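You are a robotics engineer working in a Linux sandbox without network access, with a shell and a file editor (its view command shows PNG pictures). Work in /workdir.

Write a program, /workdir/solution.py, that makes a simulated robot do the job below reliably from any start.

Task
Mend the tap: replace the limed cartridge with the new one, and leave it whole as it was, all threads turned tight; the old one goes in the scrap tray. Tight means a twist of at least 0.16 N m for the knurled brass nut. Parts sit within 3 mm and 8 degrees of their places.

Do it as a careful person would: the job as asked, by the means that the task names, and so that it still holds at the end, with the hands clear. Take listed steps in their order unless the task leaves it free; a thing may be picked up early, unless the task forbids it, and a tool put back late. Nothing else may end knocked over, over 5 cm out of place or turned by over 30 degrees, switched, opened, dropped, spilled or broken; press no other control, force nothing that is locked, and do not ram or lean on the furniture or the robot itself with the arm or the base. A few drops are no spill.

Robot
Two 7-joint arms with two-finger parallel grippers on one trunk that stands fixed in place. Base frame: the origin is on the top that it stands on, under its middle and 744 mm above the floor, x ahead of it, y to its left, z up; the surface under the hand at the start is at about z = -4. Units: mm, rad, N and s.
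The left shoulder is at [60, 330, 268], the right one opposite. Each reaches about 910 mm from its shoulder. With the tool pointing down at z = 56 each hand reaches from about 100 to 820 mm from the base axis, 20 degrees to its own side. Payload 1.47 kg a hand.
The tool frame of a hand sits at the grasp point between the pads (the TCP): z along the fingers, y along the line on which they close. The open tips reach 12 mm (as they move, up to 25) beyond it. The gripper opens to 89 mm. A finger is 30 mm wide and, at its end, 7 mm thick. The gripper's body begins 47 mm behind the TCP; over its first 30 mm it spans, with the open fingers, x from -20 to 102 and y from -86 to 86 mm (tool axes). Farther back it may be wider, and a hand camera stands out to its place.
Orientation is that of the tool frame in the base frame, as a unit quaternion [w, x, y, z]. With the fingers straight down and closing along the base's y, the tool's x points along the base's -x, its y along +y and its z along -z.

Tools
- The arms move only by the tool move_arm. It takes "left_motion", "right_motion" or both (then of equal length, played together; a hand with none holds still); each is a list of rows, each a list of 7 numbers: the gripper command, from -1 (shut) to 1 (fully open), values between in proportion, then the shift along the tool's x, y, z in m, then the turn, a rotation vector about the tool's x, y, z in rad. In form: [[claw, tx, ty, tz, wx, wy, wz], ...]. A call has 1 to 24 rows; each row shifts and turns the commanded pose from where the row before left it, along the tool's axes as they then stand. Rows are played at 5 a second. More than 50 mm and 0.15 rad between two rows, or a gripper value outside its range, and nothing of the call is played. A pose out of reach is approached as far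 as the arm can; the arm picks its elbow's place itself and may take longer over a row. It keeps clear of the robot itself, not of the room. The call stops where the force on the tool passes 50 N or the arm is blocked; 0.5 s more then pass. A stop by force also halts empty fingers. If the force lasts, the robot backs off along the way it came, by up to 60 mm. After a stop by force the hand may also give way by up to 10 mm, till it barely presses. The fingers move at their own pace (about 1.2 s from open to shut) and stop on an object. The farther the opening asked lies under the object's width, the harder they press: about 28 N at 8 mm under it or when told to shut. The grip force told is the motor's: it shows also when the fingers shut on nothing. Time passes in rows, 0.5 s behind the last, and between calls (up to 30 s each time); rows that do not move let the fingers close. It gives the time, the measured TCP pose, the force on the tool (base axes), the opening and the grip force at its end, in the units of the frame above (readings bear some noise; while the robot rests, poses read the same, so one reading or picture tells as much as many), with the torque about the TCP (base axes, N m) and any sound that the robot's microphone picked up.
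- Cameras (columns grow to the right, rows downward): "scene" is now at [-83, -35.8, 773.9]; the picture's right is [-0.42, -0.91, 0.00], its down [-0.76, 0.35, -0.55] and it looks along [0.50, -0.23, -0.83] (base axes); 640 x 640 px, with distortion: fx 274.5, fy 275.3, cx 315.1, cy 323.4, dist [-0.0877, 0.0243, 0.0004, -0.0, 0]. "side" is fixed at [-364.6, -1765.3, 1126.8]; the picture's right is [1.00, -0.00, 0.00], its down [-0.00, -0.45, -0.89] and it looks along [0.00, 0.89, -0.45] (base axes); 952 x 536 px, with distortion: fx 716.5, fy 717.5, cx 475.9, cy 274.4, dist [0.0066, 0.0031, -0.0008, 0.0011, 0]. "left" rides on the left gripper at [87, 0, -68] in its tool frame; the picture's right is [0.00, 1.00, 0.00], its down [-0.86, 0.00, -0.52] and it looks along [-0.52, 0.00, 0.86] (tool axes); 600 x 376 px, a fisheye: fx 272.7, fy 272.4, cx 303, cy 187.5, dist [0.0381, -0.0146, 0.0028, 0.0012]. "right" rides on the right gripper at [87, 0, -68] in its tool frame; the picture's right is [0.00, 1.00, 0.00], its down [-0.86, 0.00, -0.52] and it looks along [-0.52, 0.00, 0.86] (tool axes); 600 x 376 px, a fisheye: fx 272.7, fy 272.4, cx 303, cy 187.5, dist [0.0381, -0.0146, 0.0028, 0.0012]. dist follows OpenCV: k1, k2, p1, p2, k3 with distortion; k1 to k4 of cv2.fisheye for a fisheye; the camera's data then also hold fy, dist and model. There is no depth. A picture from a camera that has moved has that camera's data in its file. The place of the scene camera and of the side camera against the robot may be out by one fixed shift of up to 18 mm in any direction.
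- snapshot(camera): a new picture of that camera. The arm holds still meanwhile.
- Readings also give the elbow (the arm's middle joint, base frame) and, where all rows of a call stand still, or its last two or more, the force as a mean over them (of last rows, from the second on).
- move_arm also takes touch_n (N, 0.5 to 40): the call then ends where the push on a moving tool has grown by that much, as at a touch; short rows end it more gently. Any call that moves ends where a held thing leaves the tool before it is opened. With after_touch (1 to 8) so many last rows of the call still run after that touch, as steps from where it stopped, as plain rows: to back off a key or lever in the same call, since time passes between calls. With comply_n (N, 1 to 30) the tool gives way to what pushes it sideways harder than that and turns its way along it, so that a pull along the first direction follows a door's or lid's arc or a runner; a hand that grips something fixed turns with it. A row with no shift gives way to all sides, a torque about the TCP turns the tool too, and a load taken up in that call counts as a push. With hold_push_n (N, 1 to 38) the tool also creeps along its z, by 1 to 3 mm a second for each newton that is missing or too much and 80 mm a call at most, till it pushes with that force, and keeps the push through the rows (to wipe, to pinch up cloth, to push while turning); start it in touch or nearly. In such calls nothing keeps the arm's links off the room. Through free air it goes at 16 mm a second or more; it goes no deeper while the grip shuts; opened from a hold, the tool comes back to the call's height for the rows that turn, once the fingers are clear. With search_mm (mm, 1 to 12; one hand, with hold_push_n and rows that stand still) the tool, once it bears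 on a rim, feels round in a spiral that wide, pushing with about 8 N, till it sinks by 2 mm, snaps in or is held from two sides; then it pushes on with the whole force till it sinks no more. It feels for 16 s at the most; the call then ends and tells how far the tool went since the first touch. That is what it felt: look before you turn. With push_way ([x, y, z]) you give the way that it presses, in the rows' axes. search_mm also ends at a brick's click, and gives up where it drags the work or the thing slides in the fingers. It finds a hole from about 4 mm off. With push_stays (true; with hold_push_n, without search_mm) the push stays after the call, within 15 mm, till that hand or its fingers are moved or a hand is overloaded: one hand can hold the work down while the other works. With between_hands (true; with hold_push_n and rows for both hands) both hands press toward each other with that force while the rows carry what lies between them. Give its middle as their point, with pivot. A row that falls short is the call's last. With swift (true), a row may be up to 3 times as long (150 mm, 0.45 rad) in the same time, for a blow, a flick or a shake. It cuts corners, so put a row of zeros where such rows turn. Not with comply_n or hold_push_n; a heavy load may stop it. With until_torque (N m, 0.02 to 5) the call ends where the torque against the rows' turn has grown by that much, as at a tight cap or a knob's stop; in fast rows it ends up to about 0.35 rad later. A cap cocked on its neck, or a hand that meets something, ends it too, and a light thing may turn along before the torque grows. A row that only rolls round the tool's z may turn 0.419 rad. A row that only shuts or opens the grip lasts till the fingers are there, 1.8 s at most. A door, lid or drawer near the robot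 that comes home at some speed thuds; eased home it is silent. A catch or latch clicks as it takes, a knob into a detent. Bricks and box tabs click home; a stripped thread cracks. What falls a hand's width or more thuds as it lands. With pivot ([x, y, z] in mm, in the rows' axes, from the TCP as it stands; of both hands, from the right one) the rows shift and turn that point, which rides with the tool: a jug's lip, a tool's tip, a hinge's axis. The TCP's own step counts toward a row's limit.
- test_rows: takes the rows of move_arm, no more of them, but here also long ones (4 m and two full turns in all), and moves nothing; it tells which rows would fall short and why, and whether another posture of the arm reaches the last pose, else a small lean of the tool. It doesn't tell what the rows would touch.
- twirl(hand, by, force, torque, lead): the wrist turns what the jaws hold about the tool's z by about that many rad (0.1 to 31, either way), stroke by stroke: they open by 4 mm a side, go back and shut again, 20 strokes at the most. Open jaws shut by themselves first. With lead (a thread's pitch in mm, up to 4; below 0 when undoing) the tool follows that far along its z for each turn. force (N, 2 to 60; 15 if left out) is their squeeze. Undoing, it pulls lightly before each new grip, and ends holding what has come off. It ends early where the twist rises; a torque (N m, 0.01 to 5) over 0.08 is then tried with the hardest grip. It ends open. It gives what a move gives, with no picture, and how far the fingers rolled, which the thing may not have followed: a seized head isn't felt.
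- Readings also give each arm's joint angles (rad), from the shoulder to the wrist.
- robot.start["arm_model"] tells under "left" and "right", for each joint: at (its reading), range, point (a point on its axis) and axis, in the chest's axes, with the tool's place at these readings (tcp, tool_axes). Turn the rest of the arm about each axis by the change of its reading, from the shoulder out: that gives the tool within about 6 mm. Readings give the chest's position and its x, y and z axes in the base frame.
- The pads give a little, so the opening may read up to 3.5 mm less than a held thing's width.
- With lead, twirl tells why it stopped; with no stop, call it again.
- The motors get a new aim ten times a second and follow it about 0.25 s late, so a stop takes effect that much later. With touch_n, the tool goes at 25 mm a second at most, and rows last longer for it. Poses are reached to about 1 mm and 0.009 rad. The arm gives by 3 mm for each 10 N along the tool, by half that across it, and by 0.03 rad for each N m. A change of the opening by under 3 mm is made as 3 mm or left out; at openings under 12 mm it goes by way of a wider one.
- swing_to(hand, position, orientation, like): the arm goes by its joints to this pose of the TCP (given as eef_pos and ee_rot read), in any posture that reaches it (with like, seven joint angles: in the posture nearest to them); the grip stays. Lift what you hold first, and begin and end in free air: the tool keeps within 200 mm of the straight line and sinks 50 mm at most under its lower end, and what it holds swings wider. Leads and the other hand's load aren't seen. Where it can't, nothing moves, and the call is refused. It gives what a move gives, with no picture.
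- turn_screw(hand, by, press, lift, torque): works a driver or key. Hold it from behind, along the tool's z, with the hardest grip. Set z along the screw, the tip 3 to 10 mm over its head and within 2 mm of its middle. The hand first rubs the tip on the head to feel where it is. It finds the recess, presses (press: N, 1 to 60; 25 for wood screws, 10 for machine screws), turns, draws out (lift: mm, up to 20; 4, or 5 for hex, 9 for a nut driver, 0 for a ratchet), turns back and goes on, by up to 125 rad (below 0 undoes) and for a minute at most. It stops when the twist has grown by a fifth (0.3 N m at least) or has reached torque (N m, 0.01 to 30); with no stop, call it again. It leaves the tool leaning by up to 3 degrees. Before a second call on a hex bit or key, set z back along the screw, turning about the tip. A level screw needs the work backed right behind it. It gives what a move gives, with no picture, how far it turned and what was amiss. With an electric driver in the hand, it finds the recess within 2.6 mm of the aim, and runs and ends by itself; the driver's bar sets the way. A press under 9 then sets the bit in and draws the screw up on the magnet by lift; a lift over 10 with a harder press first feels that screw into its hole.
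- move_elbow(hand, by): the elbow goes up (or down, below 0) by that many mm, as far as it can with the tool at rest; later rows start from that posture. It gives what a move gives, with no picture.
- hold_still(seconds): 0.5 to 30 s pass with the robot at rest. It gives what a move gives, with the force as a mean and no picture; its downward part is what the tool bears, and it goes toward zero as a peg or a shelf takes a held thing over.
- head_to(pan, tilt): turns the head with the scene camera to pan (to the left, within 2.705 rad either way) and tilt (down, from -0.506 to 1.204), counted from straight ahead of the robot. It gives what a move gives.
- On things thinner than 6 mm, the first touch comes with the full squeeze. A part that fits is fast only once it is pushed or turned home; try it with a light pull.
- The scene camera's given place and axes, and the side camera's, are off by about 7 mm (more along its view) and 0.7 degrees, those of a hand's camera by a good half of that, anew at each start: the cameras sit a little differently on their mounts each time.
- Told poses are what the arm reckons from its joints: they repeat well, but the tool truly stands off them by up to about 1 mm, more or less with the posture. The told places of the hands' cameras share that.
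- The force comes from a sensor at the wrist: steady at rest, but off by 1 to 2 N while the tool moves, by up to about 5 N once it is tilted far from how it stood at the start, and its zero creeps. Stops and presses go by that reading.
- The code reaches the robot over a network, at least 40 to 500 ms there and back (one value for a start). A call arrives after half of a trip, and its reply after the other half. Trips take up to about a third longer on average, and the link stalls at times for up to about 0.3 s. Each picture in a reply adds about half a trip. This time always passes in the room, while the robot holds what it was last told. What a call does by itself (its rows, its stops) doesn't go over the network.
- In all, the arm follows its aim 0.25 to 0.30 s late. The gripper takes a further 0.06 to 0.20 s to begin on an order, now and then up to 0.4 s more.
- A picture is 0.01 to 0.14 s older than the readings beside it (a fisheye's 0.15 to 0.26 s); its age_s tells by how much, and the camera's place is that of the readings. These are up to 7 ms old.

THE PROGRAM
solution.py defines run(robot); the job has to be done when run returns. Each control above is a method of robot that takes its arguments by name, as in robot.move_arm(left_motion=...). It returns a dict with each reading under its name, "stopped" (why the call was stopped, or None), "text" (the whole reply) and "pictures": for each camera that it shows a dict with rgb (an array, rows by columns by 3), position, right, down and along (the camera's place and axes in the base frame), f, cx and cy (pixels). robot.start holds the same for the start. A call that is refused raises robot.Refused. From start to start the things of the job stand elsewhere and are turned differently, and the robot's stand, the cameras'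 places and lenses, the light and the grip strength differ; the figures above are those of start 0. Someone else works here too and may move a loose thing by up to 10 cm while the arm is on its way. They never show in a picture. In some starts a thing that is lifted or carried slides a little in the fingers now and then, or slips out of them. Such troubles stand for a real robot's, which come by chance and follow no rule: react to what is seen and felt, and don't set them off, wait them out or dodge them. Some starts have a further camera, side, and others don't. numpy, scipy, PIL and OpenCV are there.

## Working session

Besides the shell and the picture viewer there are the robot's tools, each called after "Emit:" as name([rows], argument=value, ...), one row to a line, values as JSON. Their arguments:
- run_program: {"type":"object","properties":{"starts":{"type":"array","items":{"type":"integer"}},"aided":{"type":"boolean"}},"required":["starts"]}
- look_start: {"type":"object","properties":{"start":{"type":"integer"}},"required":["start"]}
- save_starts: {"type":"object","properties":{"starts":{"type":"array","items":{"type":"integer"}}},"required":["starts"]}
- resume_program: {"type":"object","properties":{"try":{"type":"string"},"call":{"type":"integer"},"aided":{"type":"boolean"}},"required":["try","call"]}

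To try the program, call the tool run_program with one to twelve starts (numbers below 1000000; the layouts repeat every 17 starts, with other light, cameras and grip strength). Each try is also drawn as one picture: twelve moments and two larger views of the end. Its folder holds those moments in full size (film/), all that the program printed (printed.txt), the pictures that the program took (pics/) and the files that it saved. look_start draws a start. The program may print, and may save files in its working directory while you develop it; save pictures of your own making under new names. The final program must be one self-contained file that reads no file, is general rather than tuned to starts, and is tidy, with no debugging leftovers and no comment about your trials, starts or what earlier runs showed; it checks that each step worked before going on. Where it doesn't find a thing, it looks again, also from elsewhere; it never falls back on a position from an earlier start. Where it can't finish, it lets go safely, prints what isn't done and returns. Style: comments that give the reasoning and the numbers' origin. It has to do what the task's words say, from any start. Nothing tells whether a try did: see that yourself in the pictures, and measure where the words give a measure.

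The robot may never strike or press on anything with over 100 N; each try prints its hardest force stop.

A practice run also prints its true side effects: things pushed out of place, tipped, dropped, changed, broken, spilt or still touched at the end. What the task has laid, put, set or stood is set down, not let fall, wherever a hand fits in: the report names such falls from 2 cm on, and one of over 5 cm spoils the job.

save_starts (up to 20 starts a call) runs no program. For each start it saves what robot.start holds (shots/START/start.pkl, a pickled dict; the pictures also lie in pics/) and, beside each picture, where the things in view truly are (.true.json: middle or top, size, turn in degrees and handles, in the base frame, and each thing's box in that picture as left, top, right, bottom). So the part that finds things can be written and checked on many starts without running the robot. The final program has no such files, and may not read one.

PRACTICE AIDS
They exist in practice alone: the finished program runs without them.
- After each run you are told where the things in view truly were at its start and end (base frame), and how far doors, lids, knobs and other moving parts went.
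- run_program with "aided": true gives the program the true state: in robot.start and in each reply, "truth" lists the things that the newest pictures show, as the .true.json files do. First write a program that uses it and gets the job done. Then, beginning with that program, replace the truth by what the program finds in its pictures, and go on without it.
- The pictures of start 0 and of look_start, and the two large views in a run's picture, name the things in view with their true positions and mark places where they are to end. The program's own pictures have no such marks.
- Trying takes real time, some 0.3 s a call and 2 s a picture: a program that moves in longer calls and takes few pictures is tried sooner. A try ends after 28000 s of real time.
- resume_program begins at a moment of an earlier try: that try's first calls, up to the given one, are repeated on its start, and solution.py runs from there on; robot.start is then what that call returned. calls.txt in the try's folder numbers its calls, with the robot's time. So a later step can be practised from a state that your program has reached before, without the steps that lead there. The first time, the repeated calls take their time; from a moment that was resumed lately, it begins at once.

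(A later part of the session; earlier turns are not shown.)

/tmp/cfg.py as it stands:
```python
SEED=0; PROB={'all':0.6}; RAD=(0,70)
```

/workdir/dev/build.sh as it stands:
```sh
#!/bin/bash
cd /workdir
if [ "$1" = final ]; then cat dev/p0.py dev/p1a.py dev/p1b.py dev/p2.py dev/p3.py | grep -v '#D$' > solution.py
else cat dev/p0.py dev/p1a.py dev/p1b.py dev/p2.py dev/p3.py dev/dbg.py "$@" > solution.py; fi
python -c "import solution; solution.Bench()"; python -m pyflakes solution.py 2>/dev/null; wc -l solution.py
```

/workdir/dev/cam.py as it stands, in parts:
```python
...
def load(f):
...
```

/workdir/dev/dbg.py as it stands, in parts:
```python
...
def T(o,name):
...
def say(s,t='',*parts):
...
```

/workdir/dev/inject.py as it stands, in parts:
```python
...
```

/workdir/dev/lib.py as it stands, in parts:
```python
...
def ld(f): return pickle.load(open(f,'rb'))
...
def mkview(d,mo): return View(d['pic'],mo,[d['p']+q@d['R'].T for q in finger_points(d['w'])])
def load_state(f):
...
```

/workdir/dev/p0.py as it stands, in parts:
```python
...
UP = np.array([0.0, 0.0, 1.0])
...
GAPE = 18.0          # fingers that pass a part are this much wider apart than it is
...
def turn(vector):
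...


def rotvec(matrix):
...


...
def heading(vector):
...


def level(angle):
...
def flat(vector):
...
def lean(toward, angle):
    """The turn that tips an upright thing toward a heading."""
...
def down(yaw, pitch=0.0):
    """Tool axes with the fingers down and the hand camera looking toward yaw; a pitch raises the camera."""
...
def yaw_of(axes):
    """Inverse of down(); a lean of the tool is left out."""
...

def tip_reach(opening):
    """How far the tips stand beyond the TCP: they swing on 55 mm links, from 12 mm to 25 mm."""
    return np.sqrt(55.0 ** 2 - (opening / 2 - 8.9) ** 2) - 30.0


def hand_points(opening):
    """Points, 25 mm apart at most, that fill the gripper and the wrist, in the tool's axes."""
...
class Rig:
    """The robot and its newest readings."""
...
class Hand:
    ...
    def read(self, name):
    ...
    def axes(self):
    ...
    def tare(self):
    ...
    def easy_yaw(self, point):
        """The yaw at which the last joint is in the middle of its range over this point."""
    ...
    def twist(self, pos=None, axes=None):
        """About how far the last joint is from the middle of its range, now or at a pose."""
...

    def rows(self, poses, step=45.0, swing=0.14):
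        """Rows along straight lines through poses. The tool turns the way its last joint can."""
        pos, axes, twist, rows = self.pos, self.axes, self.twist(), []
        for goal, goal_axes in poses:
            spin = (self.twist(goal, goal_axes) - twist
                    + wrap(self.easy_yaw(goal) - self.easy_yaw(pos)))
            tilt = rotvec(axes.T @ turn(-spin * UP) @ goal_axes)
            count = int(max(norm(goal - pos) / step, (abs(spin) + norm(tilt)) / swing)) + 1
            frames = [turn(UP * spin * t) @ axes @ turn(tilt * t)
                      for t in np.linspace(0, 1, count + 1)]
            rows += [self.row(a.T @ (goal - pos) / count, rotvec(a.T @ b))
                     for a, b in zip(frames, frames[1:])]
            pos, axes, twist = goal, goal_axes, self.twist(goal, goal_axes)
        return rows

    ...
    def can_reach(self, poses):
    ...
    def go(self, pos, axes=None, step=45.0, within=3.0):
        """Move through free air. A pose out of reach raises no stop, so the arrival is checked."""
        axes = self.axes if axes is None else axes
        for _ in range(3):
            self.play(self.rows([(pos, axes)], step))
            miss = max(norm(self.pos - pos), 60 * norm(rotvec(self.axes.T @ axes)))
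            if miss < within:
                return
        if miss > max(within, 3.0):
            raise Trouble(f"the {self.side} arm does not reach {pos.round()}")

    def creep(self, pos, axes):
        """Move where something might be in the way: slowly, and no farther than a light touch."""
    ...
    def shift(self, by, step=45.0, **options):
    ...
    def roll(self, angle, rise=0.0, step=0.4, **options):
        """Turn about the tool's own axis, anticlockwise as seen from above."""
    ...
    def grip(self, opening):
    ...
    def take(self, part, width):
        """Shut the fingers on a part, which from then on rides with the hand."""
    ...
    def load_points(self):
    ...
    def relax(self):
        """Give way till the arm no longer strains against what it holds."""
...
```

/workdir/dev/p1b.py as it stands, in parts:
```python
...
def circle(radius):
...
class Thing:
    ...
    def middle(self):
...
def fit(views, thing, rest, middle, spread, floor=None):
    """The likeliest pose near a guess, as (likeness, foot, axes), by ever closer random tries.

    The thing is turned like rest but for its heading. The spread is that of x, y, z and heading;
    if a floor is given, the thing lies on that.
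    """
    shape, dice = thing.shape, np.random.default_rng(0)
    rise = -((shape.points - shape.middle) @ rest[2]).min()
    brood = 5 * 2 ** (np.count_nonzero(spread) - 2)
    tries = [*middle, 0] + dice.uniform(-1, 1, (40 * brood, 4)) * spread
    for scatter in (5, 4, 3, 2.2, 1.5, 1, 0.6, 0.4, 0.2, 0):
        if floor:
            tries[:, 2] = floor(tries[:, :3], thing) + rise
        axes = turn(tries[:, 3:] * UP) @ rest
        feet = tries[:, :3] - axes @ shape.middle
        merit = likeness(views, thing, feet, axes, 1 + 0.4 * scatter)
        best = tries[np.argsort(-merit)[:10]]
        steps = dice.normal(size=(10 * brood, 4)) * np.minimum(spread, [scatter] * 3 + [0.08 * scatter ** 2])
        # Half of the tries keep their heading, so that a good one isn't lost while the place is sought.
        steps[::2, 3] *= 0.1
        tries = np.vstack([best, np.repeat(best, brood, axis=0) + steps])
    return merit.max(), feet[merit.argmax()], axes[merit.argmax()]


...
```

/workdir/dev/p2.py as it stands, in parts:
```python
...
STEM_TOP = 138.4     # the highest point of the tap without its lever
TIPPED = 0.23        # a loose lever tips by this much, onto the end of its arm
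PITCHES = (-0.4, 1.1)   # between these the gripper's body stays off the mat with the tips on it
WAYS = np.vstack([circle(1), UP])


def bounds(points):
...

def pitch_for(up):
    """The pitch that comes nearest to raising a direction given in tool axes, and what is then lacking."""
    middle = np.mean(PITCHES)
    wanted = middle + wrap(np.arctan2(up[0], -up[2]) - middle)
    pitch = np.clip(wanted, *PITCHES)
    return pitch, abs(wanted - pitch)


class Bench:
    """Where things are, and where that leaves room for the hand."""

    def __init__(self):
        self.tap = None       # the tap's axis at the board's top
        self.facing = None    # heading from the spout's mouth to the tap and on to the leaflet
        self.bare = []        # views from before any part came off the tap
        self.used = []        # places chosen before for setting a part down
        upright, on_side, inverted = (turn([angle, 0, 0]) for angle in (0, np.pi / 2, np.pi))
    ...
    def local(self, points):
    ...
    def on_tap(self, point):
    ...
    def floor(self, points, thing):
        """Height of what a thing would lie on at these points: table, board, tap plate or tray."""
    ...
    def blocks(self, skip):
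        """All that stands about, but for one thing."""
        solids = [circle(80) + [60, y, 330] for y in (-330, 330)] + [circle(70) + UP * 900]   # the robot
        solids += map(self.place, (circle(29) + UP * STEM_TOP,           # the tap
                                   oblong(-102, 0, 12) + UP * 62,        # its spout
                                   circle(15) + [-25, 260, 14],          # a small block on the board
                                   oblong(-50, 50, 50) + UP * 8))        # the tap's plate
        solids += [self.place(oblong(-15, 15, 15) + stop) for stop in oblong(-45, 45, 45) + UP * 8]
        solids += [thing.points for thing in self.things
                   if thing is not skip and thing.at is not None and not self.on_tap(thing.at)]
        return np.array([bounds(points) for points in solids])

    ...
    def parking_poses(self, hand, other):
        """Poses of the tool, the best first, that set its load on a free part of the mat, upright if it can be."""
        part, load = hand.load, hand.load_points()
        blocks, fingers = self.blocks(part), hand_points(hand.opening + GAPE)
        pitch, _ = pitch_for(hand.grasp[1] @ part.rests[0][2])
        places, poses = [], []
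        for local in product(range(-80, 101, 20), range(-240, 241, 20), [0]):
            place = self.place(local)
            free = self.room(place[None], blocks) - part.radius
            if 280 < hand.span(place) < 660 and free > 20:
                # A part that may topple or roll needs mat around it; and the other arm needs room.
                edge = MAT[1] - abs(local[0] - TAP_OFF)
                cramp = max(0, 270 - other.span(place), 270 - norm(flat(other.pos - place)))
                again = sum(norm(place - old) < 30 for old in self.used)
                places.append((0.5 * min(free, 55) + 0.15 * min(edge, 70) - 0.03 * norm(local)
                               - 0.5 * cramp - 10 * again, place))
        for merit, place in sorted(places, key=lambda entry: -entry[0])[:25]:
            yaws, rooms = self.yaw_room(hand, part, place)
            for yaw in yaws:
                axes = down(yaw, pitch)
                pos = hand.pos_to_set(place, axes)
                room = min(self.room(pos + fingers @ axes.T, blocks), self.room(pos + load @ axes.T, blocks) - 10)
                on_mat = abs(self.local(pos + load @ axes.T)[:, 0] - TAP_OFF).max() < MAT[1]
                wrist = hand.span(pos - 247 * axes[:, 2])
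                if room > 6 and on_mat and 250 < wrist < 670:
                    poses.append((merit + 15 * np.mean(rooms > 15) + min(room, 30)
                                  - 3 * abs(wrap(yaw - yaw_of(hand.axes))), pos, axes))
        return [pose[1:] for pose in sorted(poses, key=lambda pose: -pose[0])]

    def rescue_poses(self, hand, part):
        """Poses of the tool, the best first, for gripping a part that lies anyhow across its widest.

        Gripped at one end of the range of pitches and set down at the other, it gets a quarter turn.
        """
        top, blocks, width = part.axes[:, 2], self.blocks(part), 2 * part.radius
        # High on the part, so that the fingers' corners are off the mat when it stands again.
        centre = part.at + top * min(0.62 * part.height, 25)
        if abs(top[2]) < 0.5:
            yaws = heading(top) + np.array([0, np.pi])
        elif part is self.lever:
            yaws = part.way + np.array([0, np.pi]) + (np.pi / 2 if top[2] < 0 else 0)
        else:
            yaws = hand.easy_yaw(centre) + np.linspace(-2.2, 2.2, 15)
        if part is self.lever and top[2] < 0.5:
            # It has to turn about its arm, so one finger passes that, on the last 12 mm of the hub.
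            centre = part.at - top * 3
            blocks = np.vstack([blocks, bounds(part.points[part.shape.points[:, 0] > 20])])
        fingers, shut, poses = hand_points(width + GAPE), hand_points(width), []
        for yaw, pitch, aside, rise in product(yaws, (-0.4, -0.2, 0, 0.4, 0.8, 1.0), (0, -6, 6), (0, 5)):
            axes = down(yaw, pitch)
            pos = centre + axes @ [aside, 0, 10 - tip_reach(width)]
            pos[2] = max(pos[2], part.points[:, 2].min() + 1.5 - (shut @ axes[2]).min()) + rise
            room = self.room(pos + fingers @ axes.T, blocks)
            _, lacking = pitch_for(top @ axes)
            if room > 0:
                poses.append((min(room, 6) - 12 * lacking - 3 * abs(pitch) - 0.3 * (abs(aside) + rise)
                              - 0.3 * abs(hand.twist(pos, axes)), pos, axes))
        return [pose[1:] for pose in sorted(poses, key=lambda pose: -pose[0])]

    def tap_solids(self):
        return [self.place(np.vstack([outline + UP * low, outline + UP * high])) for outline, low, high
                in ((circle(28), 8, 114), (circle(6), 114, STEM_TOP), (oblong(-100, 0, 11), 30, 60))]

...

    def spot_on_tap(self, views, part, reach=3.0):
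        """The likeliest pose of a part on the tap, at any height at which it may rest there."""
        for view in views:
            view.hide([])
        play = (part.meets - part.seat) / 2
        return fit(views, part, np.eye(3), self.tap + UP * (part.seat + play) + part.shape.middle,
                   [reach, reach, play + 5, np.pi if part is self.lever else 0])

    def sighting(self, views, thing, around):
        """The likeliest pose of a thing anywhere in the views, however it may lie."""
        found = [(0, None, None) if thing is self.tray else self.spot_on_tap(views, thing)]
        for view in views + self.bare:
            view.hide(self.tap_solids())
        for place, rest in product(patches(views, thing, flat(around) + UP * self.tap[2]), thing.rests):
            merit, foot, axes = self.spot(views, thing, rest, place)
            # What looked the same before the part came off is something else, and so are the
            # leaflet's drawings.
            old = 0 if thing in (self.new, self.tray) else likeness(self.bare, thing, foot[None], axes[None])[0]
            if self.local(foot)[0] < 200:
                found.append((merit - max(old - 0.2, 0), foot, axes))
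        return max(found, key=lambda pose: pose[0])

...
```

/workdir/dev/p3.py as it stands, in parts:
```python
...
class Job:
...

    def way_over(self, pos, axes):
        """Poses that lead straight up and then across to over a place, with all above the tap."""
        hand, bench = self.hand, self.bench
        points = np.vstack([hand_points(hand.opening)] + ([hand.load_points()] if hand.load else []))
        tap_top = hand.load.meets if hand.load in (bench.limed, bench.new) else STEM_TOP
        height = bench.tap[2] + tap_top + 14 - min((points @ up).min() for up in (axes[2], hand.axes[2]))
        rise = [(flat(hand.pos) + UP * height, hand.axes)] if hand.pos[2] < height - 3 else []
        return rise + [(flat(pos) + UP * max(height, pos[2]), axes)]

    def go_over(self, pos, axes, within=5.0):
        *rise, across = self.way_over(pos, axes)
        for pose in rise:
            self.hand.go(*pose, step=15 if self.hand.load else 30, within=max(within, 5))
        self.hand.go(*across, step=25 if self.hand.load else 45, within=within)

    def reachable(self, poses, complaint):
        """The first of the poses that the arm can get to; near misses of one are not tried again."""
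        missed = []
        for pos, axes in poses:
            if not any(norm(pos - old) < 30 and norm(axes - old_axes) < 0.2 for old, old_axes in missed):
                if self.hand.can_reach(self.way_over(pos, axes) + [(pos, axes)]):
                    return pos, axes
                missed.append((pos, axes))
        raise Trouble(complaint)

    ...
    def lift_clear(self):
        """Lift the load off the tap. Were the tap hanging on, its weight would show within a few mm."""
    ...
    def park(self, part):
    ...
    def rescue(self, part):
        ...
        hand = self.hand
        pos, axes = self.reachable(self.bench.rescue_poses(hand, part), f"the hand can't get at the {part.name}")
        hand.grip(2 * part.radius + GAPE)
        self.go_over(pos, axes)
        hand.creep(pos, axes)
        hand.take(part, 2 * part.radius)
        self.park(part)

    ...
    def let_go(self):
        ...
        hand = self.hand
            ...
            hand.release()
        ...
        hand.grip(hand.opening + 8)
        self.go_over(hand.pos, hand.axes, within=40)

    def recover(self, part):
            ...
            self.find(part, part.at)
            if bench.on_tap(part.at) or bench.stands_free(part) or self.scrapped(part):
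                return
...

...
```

```bash
cd /workdir && python - <<'E'
import re
def sub(f,a,b):
    s=open(f).read(); assert s.count(a)==1,(f,a,s.count(a)); open(f,'w').write(s.replace(a,b))
open('dev/ed.py','w').write('''def sub(f,a,b):
    f='/workdir/dev/'+f+'.py'; s=open(f).read(); assert s.count(a)==1,(f,a,s.count(a)); open(f,'w').write(s.replace(a,b))
''')
E
cat > /tmp/t_rel.py <<'E'
def run(robot):
    rig=Rig(robot); h=Hand(rig,'left'); h.claw=-1.0
    h.say('start','lever'); print(h.read('joint angles'),h.read('elbow'))
    for w in (50,70,89):
        h.grip(w); h.say('open','lever')
    for i in range(4):
        h.shift(-h.axes[:,2]*15); h.say('back','lever')
    h.shift(UP*100); h.say('up','lever')
E
dev/build.sh /tmp/t_rel.py
```

```text
1399 solution.py
```

Emit:
resume_program(try="017_start3", call=74, aided=true)

```text
start 3: the program ran to its end; ended at 167 s after 8 calls; force stops 0; side effects: tp lever is still touched; picture: runs/019_start3/film.png
truly, at the start (base frame, mm): new cartridge middle [410.0, 58.0, 47.0], turned 126.0 degrees; chrome tap cover middle [403.0, 175.0, 100.0], turned -145.0 degrees; black tap lever middle [386.0, 199.0, 140.0], turned -145.0 degrees; scrap tray top [239.0, 122.0, 12.0], turned -145.0 degrees; basin tap body middle [389.0, 196.0, 50.0], turned -145.0 degrees; tap leaflet middle [603.0, -20.0, 128.0], turned -142.0 degrees; tap work board middle [409.0, 167.0, 9.0], turned -145.0 degrees; scrap tray middle [239.0, 122.0, 20.0], turned -145.0 degrees
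truly, at the end (base frame, mm): new cartridge middle [410.0, 58.0, 47.0], turned 126.0 degrees; chrome tap cover middle [403.0, 175.0, 100.0], turned -145.0 degrees; black tap lever middle [437.0, 295.0, 169.0], turned -14.0 degrees; limed cartridge middle [403.0, 175.0, 107.0], turned -145.0 degrees; scrap tray top [239.0, 122.0, 12.0], turned -145.0 degrees; basin tap body middle [389.0, 196.0, 50.0], turned -145.0 degrees; tap work board middle [409.0, 167.0, 9.0], turned -145.0 degrees; scrap tray middle [239.0, 122.0, 20.0], turned -145.0 degrees; tap leaflet middle [603.0, -20.0, 128.0], turned -142.0 degrees
start t 157.1 l [498.5, 334.0, 32.5] yaw 157 F [-1.0, 2.1, 1.1] M [-0.04, -0.19, -0.03] w 31.5  | lever [508.0, 297.0, 38.0] y-16.0 t28 in [15.4, 30.5, 18.0] []
[-1.927  1.614  1.042  2.492 -2.841  0.304  0.899] [  1.1 619.  229.1]
open t 158.5 l [497.6, 332.6, 32.4] yaw 157 F [-1.5, 0.6, -0.7] M [-0.07, -0.15, -0.02] w 50.4  | lever [502.0, 288.0, 37.0] y-15.0 t28 in [13.7, 39.5, 16.9] []
open t 159.9 l [497.6, 332.7, 32.3] yaw 157 F [-1.6, 0.6, -0.6] M [-0.07, -0.16, -0.02] w 70.3  | lever [495.0, 280.0, 38.0] y-14.0 t28 in [13.1, 49.6, 13.4] []
open t 161.2 l [497.6, 332.6, 32.2] yaw 157 F [-1.5, 0.7, -0.5] M [-0.06, -0.13, -0.04] w 88.8  | lever [486.0, 274.0, 41.0] y-14.0 t28 in [13.0, 58.6, 6.7] []
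back t 162.2 l [485.5, 337.0, 39.5] yaw 157 F [-1.5, 0.7, -0.5] M [-0.07, -0.14, -0.04] w 88.8  | lever [474.0, 278.0, 48.0] y-14.0 t28 in [12.8, 58.9, 7.1] []
back t 163.2 l [473.8, 342.6, 46.1] yaw 157 F [-1.5, 0.6, -0.8] M [-0.07, -0.18, -0.02] w 88.8  | lever [462.0, 284.0, 55.0] y-14.0 t28 in [13.0, 58.7, 6.5] []
back t 164.2 l [461.5, 347.8, 52.6] yaw 157 F [-1.7, 0.8, -0.7] M [-0.08, -0.18, -0.03] w 88.8  | lever [450.0, 289.0, 62.0] y-14.0 t28 in [13.6, 58.7, 6.6] []
back t 165.1 l [449.0, 352.9, 59.9] yaw 157 F [-1.8, 0.8, -0.8] M [-0.07, -0.19, -0.04] w 88.8  | lever [438.0, 294.0, 69.0] y-14.0 t28 in [13.7, 58.6, 7.2] []
up t 166.7 l [448.5, 353.4, 160.1] yaw 157 F [-1.6, 0.9, -0.8] M [-0.08, -0.18, -0.05] w 88.8  | lever [437.0, 295.0, 169.0] y-14.0 t28 in [13.1, 58.4, 6.7] []
```

```bash
cd /workdir && cp -r dev /tmp/dev_v017 && python - <<'E'
exec(open('dev/ed.py').read())
# ---- p2
sub('p2','''PITCHES = (-0.4, 1.1)   # between these the gripper's body stays off the mat with the tips on it
WAYS = np.vstack([circle(1), UP])
''','''WAYS = np.vstack([circle(1), UP])
LEANS = np.vstack([circle(angle)[::6] for angle in np.arange(0, 1.15, 0.05)])   # of the tool, as rotation vectors
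''')
s=open('dev/p2.py').read()
a=s.index('def pitch_for'); b=s.index('class Bench')
s=s[:a]+'''def righting(up, load, width):
    """The lean of the tool that stands its load most nearly upright, and how nearly, as a cosine.

    All is in the tool's axes. The hand has to stay over the load's lowest point: barely at the tips,
    and by more farther back, where its shape is known less well.
    """
    hand = np.vstack([hand_points(width), hand_points(width + GAPE)])
    leans = turn(np.vstack([LEANS, np.cross(UP, up)]))
    verticals = -leans[:, 2]
    spare = (verticals @ hand.T - 0.12 * (tip_reach(width) - hand[:, 2])).min(axis=1) - (verticals @ load.T).min(axis=1)
    merit = verticals @ up + np.minimum(spare, 0)
    return leans[merit.argmax()], merit.max()


'''+s[b:]
a=s.index('    def rescue_poses'); b=s.index('    def tap_solids')
s=s[:a]+'''    def rescue_grip(self, hand, part):
        """For a part that lies anyhow: the point to grip, the part's width there, and the yaws that suit."""
        top, either_way = part.axes[:, 2], np.array([0, np.pi])
        if part is self.lever and top[2] < -0.5:     # on its back: by the hub, to turn it about its arm
            return part.at, part.width, part.way + np.pi / 2 + either_way
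        if part is self.lever and top[2] < 0.5:      # on its side: by the flats of its arm
            return part.at + part.axes @ [62, 0, 19] + UP * 2, 9, part.way + either_way
        # High on the part, so that the fingers' corners are off the mat when it stands again.
        point = part.at + top * min(0.62 * part.height, 25)
        if part is self.lever or abs(top[2]) < 0.99:
            return point, 2 * part.radius, (part.way if part is self.lever else heading(top)) + either_way
        return point, 2 * part.radius, hand.easy_yaw(point) + np.linspace(-2.2, 2.2, 15)

    def rescue_poses(self, hand, part):
        """Poses of the tool for that grip, the best first. Leaning one way now and the other way
        when it sets the part down, the hand gives it a quarter turn."""
        point, width, yaws = self.rescue_grip(hand, part)
        blocks, fingers, shut, poses = self.blocks(part), hand_points(width + GAPE), hand_points(width), []
        for yaw, pitch, aside, rise in product(yaws, (-0.4, -0.2, 0, 0.4, 0.8), (0, -6, 6), (0, 5)):
            axes = down(yaw, pitch)
            pos = point + axes @ [aside, 0, 10 - tip_reach(width)]
            pos[2] = max(pos[2], part.points[:, 2].min() + 1.5 - (shut @ axes[2]).min()) + rise
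            room = self.room(pos + fingers @ axes.T, blocks)
            if room > 0 and hand.leans_well(pos, axes):
                _, upright = righting(part.axes @ part.rests[0][2] @ axes, (part.points - pos) @ axes, width)
                poses.append((min(room, 6) + 12 * np.arcsin(np.clip(upright, -1, 1)) - 3 * abs(pitch)
                              - 0.3 * (abs(aside) + rise + abs(hand.twist(pos, axes))), pos, axes))
        return [pose[1:] for pose in sorted(poses, key=lambda pose: -pose[0])]

'''+s[b:]
open('dev/p2.py','w').write(s)
sub('p2','''        pitch, _ = pitch_for(hand.grasp[1] @ part.rests[0][2])
''','''        leaning, _ = righting(hand.grasp[1] @ part.rests[0][2], load, hand.opening)
''')
sub('p2','''                axes = down(yaw, pitch)
                pos = hand.pos_to_set''','''                axes = down(yaw) @ leaning
                pos = hand.pos_to_set''')
sub('p2','''and 250 < wrist < 670:''','''and 250 < wrist < 670 and hand.leans_well(pos, axes):''')
sub('p2','''circle(29) + UP * STEM_TOP,           # the tap''','''circle(29) + UP * 84,                 # the tap's body''')
sub('p2','''        solids += [thing.points for thing in self.things
                   if thing is not skip and thing.at is not None and not self.on_tap(thing.at)]
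''','''        solids += [thing.points for thing in self.things if thing is not skip and thing.at is not None]
''')
sub('p2','''    def spot_on_tap(self, views, part, reach=3.0):''','''    def spot_on_tap(self, views, part, reach=3.0, tilt=0.0):''')
sub('p2','''        play = (part.meets - part.seat) / 2
        return fit(views, part, np.eye(3), self.tap + UP * (part.seat + play) + part.shape.middle,
                   [reach, reach, play + 5, np.pi if part is self.lever else 0])
''','''        low, high = (part.meets - 10, STEM_TOP) if tilt else (part.seat - 7, part.meets + 7)
        return fit(views, part, lean(0, tilt), self.tap + UP * (low + high) / 2 + part.shape.middle,
                   [reach, reach, (high - low) / 2, np.pi if tilt or part is self.lever else 0])
''')
sub('p2','''        found = [(0, None, None) if thing is self.tray else self.spot_on_tap(views, thing)]
''','''        found = [(0, None, None)]
        if thing is not self.tray:
            # A part that falls onto the stem may hang there cocked.
            found += [self.spot_on_tap(views, thing, 3 + 12 * tilt, tilt) for tilt in (0, 0.3, 0.55, 0.8)]
''')
# ---- p1b
sub('p1b','''        if floor:
            tries[:, 2] = floor(tries[:, :3], thing) + rise
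''','''        tries[:, 2] = (floor(tries[:, :3], thing) + rise if floor else
                       np.clip(tries[:, 2], middle[2] - spread[2], middle[2] + spread[2]))
''')
# ---- p0
sub('p0','''    def rows(self, poses''','''    def leans_well(self, pos, axes):
        """Leaning far toward the shoulder, the tool would line up with the forearm, and the elbow swing out."""
        return -axes[:, 2] @ level(self.easy_yaw(pos)) < 0.45

    def rows(self, poses''')
# ---- p3
s=open('dev/p3.py').read()
a=s.index('    def way_over'); b=s.index('    def reachable')
s=s[:a]+'''    def way_over(self, pos, axes):
        """Poses that lead straight up and then across to over a place, with all above the tap."""
        hand, bench = self.hand, self.bench
        # Turned while it leans far, the tool would wind up the wrist; so it goes across upright.
        first, last = (down(yaw_of(end)) if end[2, 2] > -0.88 else end for end in (hand.axes, axes))
        points = np.vstack([hand_points(hand.opening)] + ([hand.load_points()] if hand.load else []))
        hanging = -min((points @ frame[2]).min() for frame in (hand.axes, first, last, axes))
        tap_top = hand.load.meets if hand.load in (bench.limed, bench.new) else STEM_TOP
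        perched = [part.points[:, 2].max() for part in bench.things if part.at is not None]
        height = max([bench.tap[2] + tap_top] + perched) + 14 + hanging
        here, there = (flat(end) + UP * max(height, end[2]) for end in (hand.pos, pos))
        way = [(hand.pos, hand.axes), (here, hand.axes), (here, first), (there, last), (there, axes)]
        return [pose for before, pose in zip(way, way[1:-1]) if apart(before, pose) > 3 < apart(pose, way[-1])] + way[-1:]

    def go_over(self, pos, axes, within=5.0):
        *way, end = self.way_over(pos, axes)
        for pose in way:
            self.hand.go(*pose, step=15 if self.hand.load else 30, within=max(within, 5))
        self.hand.go(*end, step=25 if self.hand.load else 45, within=within)

'''+s[b:]
open('dev/p3.py','w').write(s)
sub('p0','''def tip_reach(opening):''','''def apart(pose, other):
    """How far two poses of the tool differ, at the TCP or 60 mm from it."""
    return max(norm(pose[0] - other[0]), 60 * norm(rotvec(pose[1].T @ other[1])))


def tip_reach(opening):''')
sub('p0','''            miss = max(norm(self.pos - pos), 60 * norm(rotvec(self.axes.T @ axes)))
''','''            miss = apart((self.pos, self.axes), (pos, axes))
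''')
sub('p3','''        hand.grip(2 * part.radius + GAPE)
        self.go_over(pos, axes)
        hand.creep(pos, axes)
        hand.take(part, 2 * part.radius)
        self.park(part)''','''        _, width, _ = self.bench.rescue_grip(hand, part)
        hand.grip(width + GAPE)
        self.go_over(pos, axes)
        hand.creep(pos, axes)
        hand.tare()
        hand.take(part, width)
        hand.relax()
        self.lift_clear()
        self.park(part)''')
E
cat > /tmp/t.py <<'E'
exec(open('/workdir/dev/lib.py').read())
class R: pass
def hand(side,d):
    r=R(); r.reading={f'{side}_eef_pos':d['p'],f'{side}_ee_rot':np.roll(Rotation.from_matrix(d['R']).as_quat(),1),f'{side}_grip_width':d['w']}; return Hand(r,side)
for run,last,nm in (('017_start3',18,'lever'),('017_start11',14,'lever'),('017_start7',16,'nut'),('017_start7',21,'nut'),('017_start7',43,'new'),('017_start2',12,'nut')):
    S=[load_state(f'runs/{run}/{n:03d}.pkl') for n in range(last-3,last+1)]
    d,B,_=S[-1]; V=[s[2] for s in S]; part=getattr(B,nm); B.bare=[mkview(ld(f'runs/{run}/{n:03d}.pkl'),d['mount']) for n in range(2,7)]
    t0=time.time(); m,part.at,part.axes=B.sighting(V,part,part.at); print(run,nm,round(m,2),B.local(part.at),part.axes[:,2],round(time.time()-t0,1))
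    h=hand(d['side'],d); o=hand('left' if d['side']=='right' else 'right',{**d,'p':np.array([310,-430*h.sign,380.])})
    t0=time.time(); P=B.rescue_poses(h,part); pos,axes=P[0]; w=B.rescue_grip(h,part)[1]
    print('   poses',len(P),B.local(pos),'z',axes[:,2],round(time.time()-t0,1))
    h=hand(d['side'],{'p':pos,'R':axes,'w':w}); h.grasp=((part.at-pos)@axes,axes.T@part.axes,w); h.load=part; part.at=None
    L,u=righting(h.grasp[1]@part.rests[0][2],h.load_points(),w); print('   lean',rotvec(L),np.degrees(np.arccos(u)))
    t0=time.time(); P=B.parking_poses(h,o); print('   park',len(P),[(B.local(p).round().tolist(),round(h.twist(p,a),1)) for p,a in P[:3]],round(time.time()-t0,1))
for part in B.things[:6]:
    for yaw in (0,np.pi):
        A=down(yaw); load=(part.shape.points-UP*part.hold)@A
        L,u=righting(part.rests[0][2]@A,load,part.width-0.5); print(part.name,rotvec(L),u)
E
python /tmp/t.py | sed 's/np.float64//g'
```

```text
017_start3 lever 0.56 [ 29.39 -96.82  15.78] [0.95 0.3  0.  ] 11.8Traceback (most recent call last):
  File "/tmp/t.py", line 10, in <module>
    t0=time.time(); P=B.rescue_poses(h,part); pos,axes=P[0]; w=B.rescue_grip(h,part)[1]
                                                       ~^^^
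IndexError: list index out of range
```

```bash
cd /workdir && python - <<'E'
exec(open('dev/ed.py').read())
s=open('dev/p2.py').read()
a=s.index('    def rescue_grip'); b=s.index('    def tap_solids')
s=s[:a]+'''    def rescue_grips(self, hand, part):
        """Ways to grip a part that lies anyhow: the point, the part's width there, and the yaws that suit."""
        top, either_way = part.axes[:, 2], np.array([0, np.pi])
        # High on the part, so that the fingers' corners are off the mat when it stands again.
        point = part.at + top * min(0.62 * part.height, 25)
        if part is not self.lever:
            any_way = hand.easy_yaw(point) + np.linspace(-2.2, 2.2, 15)
            return [(point, 2 * part.radius, any_way if abs(top[2]) > 0.99 else heading(top) + either_way)]
        along = part.way + either_way
        if abs(top[2]) < 0.5:
            # Held by the flats of its arm, it lets the hand lean farthest.
            return [(part.at + part.axes @ [reach, 0, 19] + UP * 2, 9, along) for reach in (62, 40)] + [
                (part.middle, part.height, along)]
        # On its back it has to be turned about its arm.
        return [(point, part.width, along)] + [(part.at, part.width, along + np.pi / 2)] * int(top[2] < 0)

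    def rescue_poses(self, hand, part):
        """Poses of the tool for those grips, each with its width, the best first.

        Leaning one way now and the other way when it sets the part down, the hand gives it a quarter turn.
        """
        blocks, poses = self.blocks(part), []
        for point, width, yaws in self.rescue_grips(hand, part):
            fingers, shut = hand_points(width + GAPE), hand_points(width)
            for yaw, pitch, aside, rise in product(yaws, (-0.4, -0.2, 0, 0.4, 0.8), (0, -6, 6), (0, 5)):
                axes = down(yaw, pitch)
                pos = point + axes @ [aside, 0, 10 - tip_reach(width)]
                pos[2] = max(pos[2], part.points[:, 2].min() + 1.5 - (shut @ axes[2]).min()) + rise
                room = self.room(pos + fingers @ axes.T, blocks)
                if room > 0 and hand.leans_well(pos, axes):
                    _, lacking = righting(part.axes @ part.rests[0][2] @ axes, (part.points - pos) @ axes, width)
                    poses.append((min(room, 6) - 12 * lacking - 3 * abs(pitch)
                                  - 0.3 * (abs(aside) + rise + abs(hand.twist(pos, axes))), pos, axes, width))
        return [pose[1:] for pose in sorted(poses, key=lambda pose: -pose[0])]

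'''+s[b:]
open('dev/p2.py','w').write(s)
sub('p2','and how nearly, as a cosine.','and the angle then lacking.')
sub('p2','''    merit = verticals @ up + np.minimum(spare, 0)
    return leans[merit.argmax()], merit.max()''','''    best = np.argmax(verticals @ up + np.minimum(spare, 0))
    return leans[best], np.arccos(np.clip(verticals[best] @ up, -1, 1))''')
sub('p3','''        _, width, _ = self.bench.rescue_grip(hand, part)
''','')
sub('p3','''        pos, axes = self.reachable(self.bench.rescue_poses(hand, part), f"the hand can't get at the {part.name}")
''','''        pos, axes, width = self.reachable(self.bench.rescue_poses(hand, part),
                                          f"the hand can't get at the {part.name}")
''')
sub('p3','''        for pos, axes in poses:
            if not any(norm(pos - old) < 30 and norm(axes - old_axes) < 0.2 for old, old_axes in missed):
                if self.hand.can_reach(self.way_over(pos, axes) + [(pos, axes)]):
                    return pos, axes
                missed.append((pos, axes))''','''        for pose in poses:
            if all(apart(pose, old) > 11 for old in missed):
                if self.hand.can_reach(self.way_over(*pose[:2]) + [pose[:2]]):
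                    return pose
                missed.append(pose)''')
sub('p3','''            if bench.on_tap(part.at) or bench.stands_free''','''            if bench.on_tap(part.at) and part.axes[2, 2] > 0.99 or bench.stands_free''')
sub('p3','''        self.go_over(hand.pos, hand.axes, within=40)''','''        self.go_over(hand.pos, down(yaw_of(hand.axes)), within=40)''')
E
sed -i 's/pos,axes=P\[0\]; w=B.rescue_grip(h,part)\[1\]/pos,axes,w=P[0]/; s/B.local(pos),.z./w,B.local(pos)/' /tmp/t.py; python /tmp/t.py | sed 's/np.float64//g'
```

```text
017_start3 lever 0.56 [ 29.39 -96.82  15.78] [0.95 0.3  0.  ] 10.5
   poses 7 25 [ 33.07 -85.14  35.66] [ 0.  0. -1.] 0.1
   lean [0.6 0.  0. ] 15.470444837300983
   park 214 [([25.0, 170.0, 36.0], (-0.4)), ([28.0, 152.0, 36.0], (0.0)), ([27.0, 171.0, 36.0], (-0.2))] 0.7
017_start11 lever 0.63 [-70.94 -80.3   24.5 ] [ 0. -0. -1.] 11.5
   poses 33 32 [-70.94 -80.3   39.04] [ 0.  0. -1.] 0.1
   lean [1.1 0.  0. ] nan
   park 4 [([-60.0, 153.0, 83.0], (1.0)), ([14.0, 141.0, 83.0], (-0.3)), ([14.0, 161.0, 83.0], (-0.3))] 0.8
017_start7 nut 0.54 [-0.03 86.33 35.5 ] [ 0. -0. -1.] 2.7
   poses 47 47.0 [-1.13 91.28 28.55] [ 0.38  0.1  -0.92] 0.3
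   lean [0.   1.05 0.  ] nan
   park 70 [([-89.0, 184.0, 30.0], (2.2)), ([-89.0, 163.0, 30.0], (2.2)), ([-89.0, 165.0, 30.0], (2.0))] 0.6
017_start7 nut 0.52 [-98.76 184.24  22.5 ] [0.33 0.94 0.  ] 2.8
   poses 60 47.0 [-73.33 174.05  34.5 ] [-0.13 -0.37 -0.92] 0.1
   lean [0.   1.05 0.  ] 83.06193692370438
   park 72 [([-90.0, 184.0, 31.0], (2.2)), ([-90.0, 164.0, 31.0], (2.2)), ([-89.0, 166.0, 31.0], (2.0))] 0.7
017_start7 new 0.78 [-29.32  68.45  15.  ] [-1.    0.01  0.  ] 5.6
   poses 24 30 [-27.53  99.11  35.06] [ 0.39 -0.01 -0.92] 0.0
   lean [0.  1.1 0. ] 85.94027313488756
   park 7 [([-32.0, 217.0, 33.0], (1.6)), ([-29.0, 219.0, 33.0], (1.4)), ([-16.0, 213.0, 33.0], (1.8))] 0.8
017_start2 nut 0.58 [ -0.96  -1.44 105.55] [0.11 0.51 0.85] 2.0
   poses 54 47.0 [  3.86   9.19 137.6 ] [ 0.  0. -1.] 0.1
   lean [0.   0.55 0.  ] 90.0
   park 129 [([-78.0, 194.0, 33.0], (0.8)), ([-77.0, 194.0, 33.0], (1.0)), ([-76.0, 195.0, 33.0], (1.2))] 0.7
lever [-0.    0.23  0.  ] 0.002022476464894823
lever [-0.   -0.23  0.  ] 0.002022476464894823
cover [0. 0. 0.] 0.0
cover [0. 0. 0.] 0.0
nut [0. 0. 0.] 0.0
nut [0. 0. 0.] 0.0
ring [0. 0. 0.] 0.0
ring [0. 0. 0.] 0.0
limed cartridge [0. 0. 0.] 0.0
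limed cartridge [0. 0. 0.] 0.0
new cartridge [0. 0. 0.] 0.0
new cartridge [0. 0. 0.] 0.0/tmp/t.py:13: RuntimeWarning: invalid value encountered in arccos
  L,u=righting(h.grasp[1]@part.rests[0][2],h.load_points(),w); print('   lean',rotvec(L),np.degrees(np.arccos(u)))
```

```bash
cd /workdir && python - <<'E'
exec(open('dev/ed.py').read())
sub('p2','''    spare = (verticals @ hand.T - 0.12 * (tip_reach(width) - hand[:, 2])).min(axis=1) - (verticals @ load.T).min(axis=1)
    best = np.argmax(verticals @ up + np.minimum(spare, 0))
''','''    hanging = -(verticals @ load.T).min(axis=1)
    spare = hanging + (verticals @ hand.T - 0.12 * (tip_reach(width) - hand[:, 2])).min(axis=1)
    # A lever stood on the end of its arm would fall from high up.
    best = np.argmax(verticals @ up + np.minimum(spare, 0) - 2 * (hanging > hanging[0] + 10))
''')
sub('p2','''                pos[2] = max(pos[2], part.points[:, 2].min() + 1.5 - (shut @ axes[2]).min()) + rise
''','''                # The tips stay over what the part lies on, and over a lever's arm that runs under them.
                along, across, _ = abs((part.points - point) @ down(yaw)).T
                under = max([part.points[:, 2].min(), *part.points[(along < 20) & (across > width / 2 + 3), 2]])
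                pos[2] = max(pos[2], under + 1.5 - (shut @ axes[2]).min()) + rise
''')
E
sed -i 's/np.degrees(np.arccos(u))/np.degrees(u)/' /tmp/t.py; python /tmp/t.py | sed 's/np.float64//g' | head -8; dev/build.sh /tmp/cfg.py dev/inject.py
```

```text
017_start3 lever 0.56 [ 29.39 -96.82  15.78] [0.95 0.3  0.  ] 11.3
   poses 7 25 [ 33.07 -85.14  35.66] [ 0.  0. -1.] 0.1
   lean [0.6 0.  0. ] 55.21984890691246
   park 214 [([25.0, 170.0, 36.0], (-0.4)), ([28.0, 152.0, 36.0], (0.0)), ([27.0, 171.0, 36.0], (-0.2))] 0.7
017_start11 lever 0.63 [-70.94 -80.3   24.5 ] [ 0. -0. -1.] 10.6
   poses 33 32 [-71.5  -85.93  39.94] [-0.01  0.39 -0.92] 0.1
   lean [0. 1. 0.] 99.52577599214867
   park 42 [([-45.0, 149.0, 27.0], (-1.4)), ([35.0, 147.0, 27.0], (-1.2)), ([-83.0, 152.0, 27.0], (-1.6))] 0.7
1443 solution.py
```

Emit:
run_program(starts=[3,7,2,11], aided=true)

```text
start 3: the program ran to its end; ended at 508 s after 186 calls; force stops 0; side effects: none; picture: runs/020_start3/film.png
truly, at the start (base frame, mm): new cartridge middle [410.0, 58.0, 47.0], turned 126.0 degrees; chrome tap cover middle [403.0, 175.0, 100.0], turned -145.0 degrees; black tap lever middle [386.0, 199.0, 140.0], turned -145.0 degrees; scrap tray top [239.0, 122.0, 12.0], turned -145.0 degrees; basin tap body middle [389.0, 196.0, 50.0], turned -145.0 degrees; tap leaflet middle [603.0, -20.0, 128.0], turned -142.0 degrees; tap work board middle [409.0, 167.0, 9.0], turned -145.0 degrees; scrap tray middle [239.0, 122.0, 20.0], turned -145.0 degrees
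truly, at the end (base frame, mm): new cartridge middle [410.0, 58.0, 47.0], turned 126.0 degrees; chrome tap cover middle [403.0, 175.0, 100.0], turned -145.0 degrees; black tap lever middle [394.0, 329.0, 16.0], turned -44.0 degrees; limed cartridge middle [403.0, 175.0, 107.0], turned -145.0 degrees; scrap tray top [239.0, 122.0, 12.0], turned -145.0 degrees; scrap tray middle [239.0, 122.0, 20.0], turned -145.0 degrees; basin tap body middle [389.0, 196.0, 50.0], turned -145.0 degrees; tap work board middle [409.0, 167.0, 9.0], turned -145.0 degrees; tap leaflet middle [603.0, -20.0, 128.0], turned -142.0 degrees

start 7: the program ran to its end; ended at 215 s after 90 calls; force stops 0; side effects: none; picture: runs/020_start7/film.png
truly, at the start (base frame, mm): new cartridge middle [627.0, 165.0, 46.0], turned 12.0 degrees; chrome tap cover middle [532.0, 24.0, 99.0], turned 3.0 degrees; black tap lever middle [534.0, -5.0, 139.0], turned 3.0 degrees; scrap tray top [699.0, -18.0, 11.0], turned 3.0 degrees; basin tap body middle [533.0, -1.0, 49.0], turned 3.0 degrees; tap leaflet middle [594.0, 323.0, 128.0], turned 5.0 degrees; tap work board middle [532.0, 34.0, 8.0], turned 3.0 degrees; scrap tray middle [699.0, -18.0, 19.0], turned 3.0 degrees
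truly, at the end (base frame, mm): new cartridge middle [627.0, 165.0, 46.0], turned 12.0 degrees; chrome tap cover middle [532.0, 24.0, 99.0], turned 3.0 degrees; black tap lever middle [493.0, -33.0, 22.0], turned 15.0 degrees; limed cartridge middle [532.0, 24.0, 106.0], turned 3.0 degrees; scrap tray top [699.0, -18.0, 11.0], turned 3.0 degrees; basin tap body middle [533.0, 0.0, 49.0], turned 3.0 degrees; tap work board middle [532.0, 34.0, 8.0], turned 3.0 degrees; scrap tray middle [699.0, -18.0, 19.0], turned 3.0 degrees; tap leaflet middle [594.0, 323.0, 128.0], turned 5.0 degrees

start 2: the program ran to its end; ended at 401 s after 254 calls; force stops 0; side effects: none; picture: runs/020_start2/film.png
truly, at the start (base frame, mm): new cartridge middle [388.0, -277.0, 45.0], turned -34.0 degrees; chrome tap cover middle [281.0, -133.0, 98.0], turned -78.0 degrees; black tap lever middle [252.0, -139.0, 138.0], turned -78.0 degrees; limed cartridge middle [281.0, -133.0, 105.0], turned -78.0 degrees; scrap tray top [265.0, -304.0, 10.0], turned -78.0 degrees; tap leaflet middle [525.0, 27.0, 126.0], turned -78.0 degrees; basin tap body middle [256.0, -138.0, 48.0], turned -78.0 degrees; scrap tray middle [265.0, -304.0, 18.0], turned -78.0 degrees; red t-shirt middle [366.0, -749.0, 26.0], its own corners (two of the hem, then the upper outer ends) [[290.0, -770.0, -5.0], [359.0, -746.0, -5.0], [435.0, -835.0, -5.0], [297.0, -685.0, -5.0]], the middle of its top edge [453.0, -754.0, -1.0], 21% lying open; tap work board middle [290.0, -131.0, 7.0], turned -78.0 degrees
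truly, at the end (base frame, mm): new cartridge middle [388.0, -277.0, 45.0], turned -34.0 degrees; red pressure ring middle [412.0, -39.0, 7.0], turned 32.0 degrees; knurled brass nut middle [161.0, 47.0, 24.0], turned 157.0 degrees; chrome tap cover middle [292.0, 114.0, 28.0], turned -11.0 degrees; black tap lever middle [263.0, 7.0, 15.0], turned -79.0 degrees; limed cartridge middle [280.0, -133.0, 105.0], turned -78.0 degrees; scrap tray top [265.0, -304.0, 10.0], turned -78.0 degrees; tap leaflet middle [525.0, 27.0, 126.0], turned -78.0 degrees; basin tap body middle [256.0, -138.0, 48.0], turned -78.0 degrees; tap work board middle [290.0, -131.0, 7.0], turned -78.0 degrees; facial steamer plug middle [403.0, 761.0, 209.0], turned -78.0 degrees; scrap tray middle [265.0, -304.0, 18.0], turned -78.0 degrees; facial steamer middle [214.0, 773.0, 223.0], turned -78.0 degrees; facial steamer cord middle [343.0, 746.0, 114.0]; water jug middle [6.0, 648.0, 166.0], turned -58.0 degrees
truly, parts that move: steamer tank lid turns from 0 (shut) to 115 (open) degrees: -0 at the start, -0 to -0 on the way, -0 at the end

start 11: the program ran to its end; ended at 180 s after 100 calls; force stops 0; side effects: none; picture: runs/020_start11/film.png
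truly, at the start (base frame, mm): new cartridge middle [404.0, -210.0, 46.0], turned -160.0 degrees; chrome tap cover middle [288.0, -34.0, 99.0], turned -82.0 degrees; black tap lever middle [259.0, -38.0, 140.0], turned -82.0 degrees; scrap tray top [260.0, -205.0, 11.0], turned -82.0 degrees; tap leaflet middle [565.0, 73.0, 128.0], turned -87.0 degrees; basin tap body middle [264.0, -38.0, 49.0], turned -82.0 degrees; tap work board middle [298.0, -33.0, 8.0], turned -82.0 degrees; scrap tray middle [260.0, -205.0, 20.0], turned -82.0 degrees
truly, at the end (base frame, mm): new cartridge middle [404.0, -210.0, 46.0], turned -160.0 degrees; chrome tap cover middle [288.0, -34.0, 99.0], turned -82.0 degrees; black tap lever middle [255.0, 131.0, 20.0], turned 79.0 degrees; limed cartridge middle [288.0, -34.0, 107.0], turned -82.0 degrees; scrap tray top [261.0, -209.0, 11.0], turned -82.0 degrees; basin tap body middle [264.0, -38.0, 49.0], turned -82.0 degrees; tap work board middle [298.0, -33.0, 8.0], turned -82.0 degrees; scrap tray middle [261.0, -209.0, 20.0], turned -82.0 degrees; tap leaflet middle [565.0, 73.0, 128.0], turned -87.0 degrees
```

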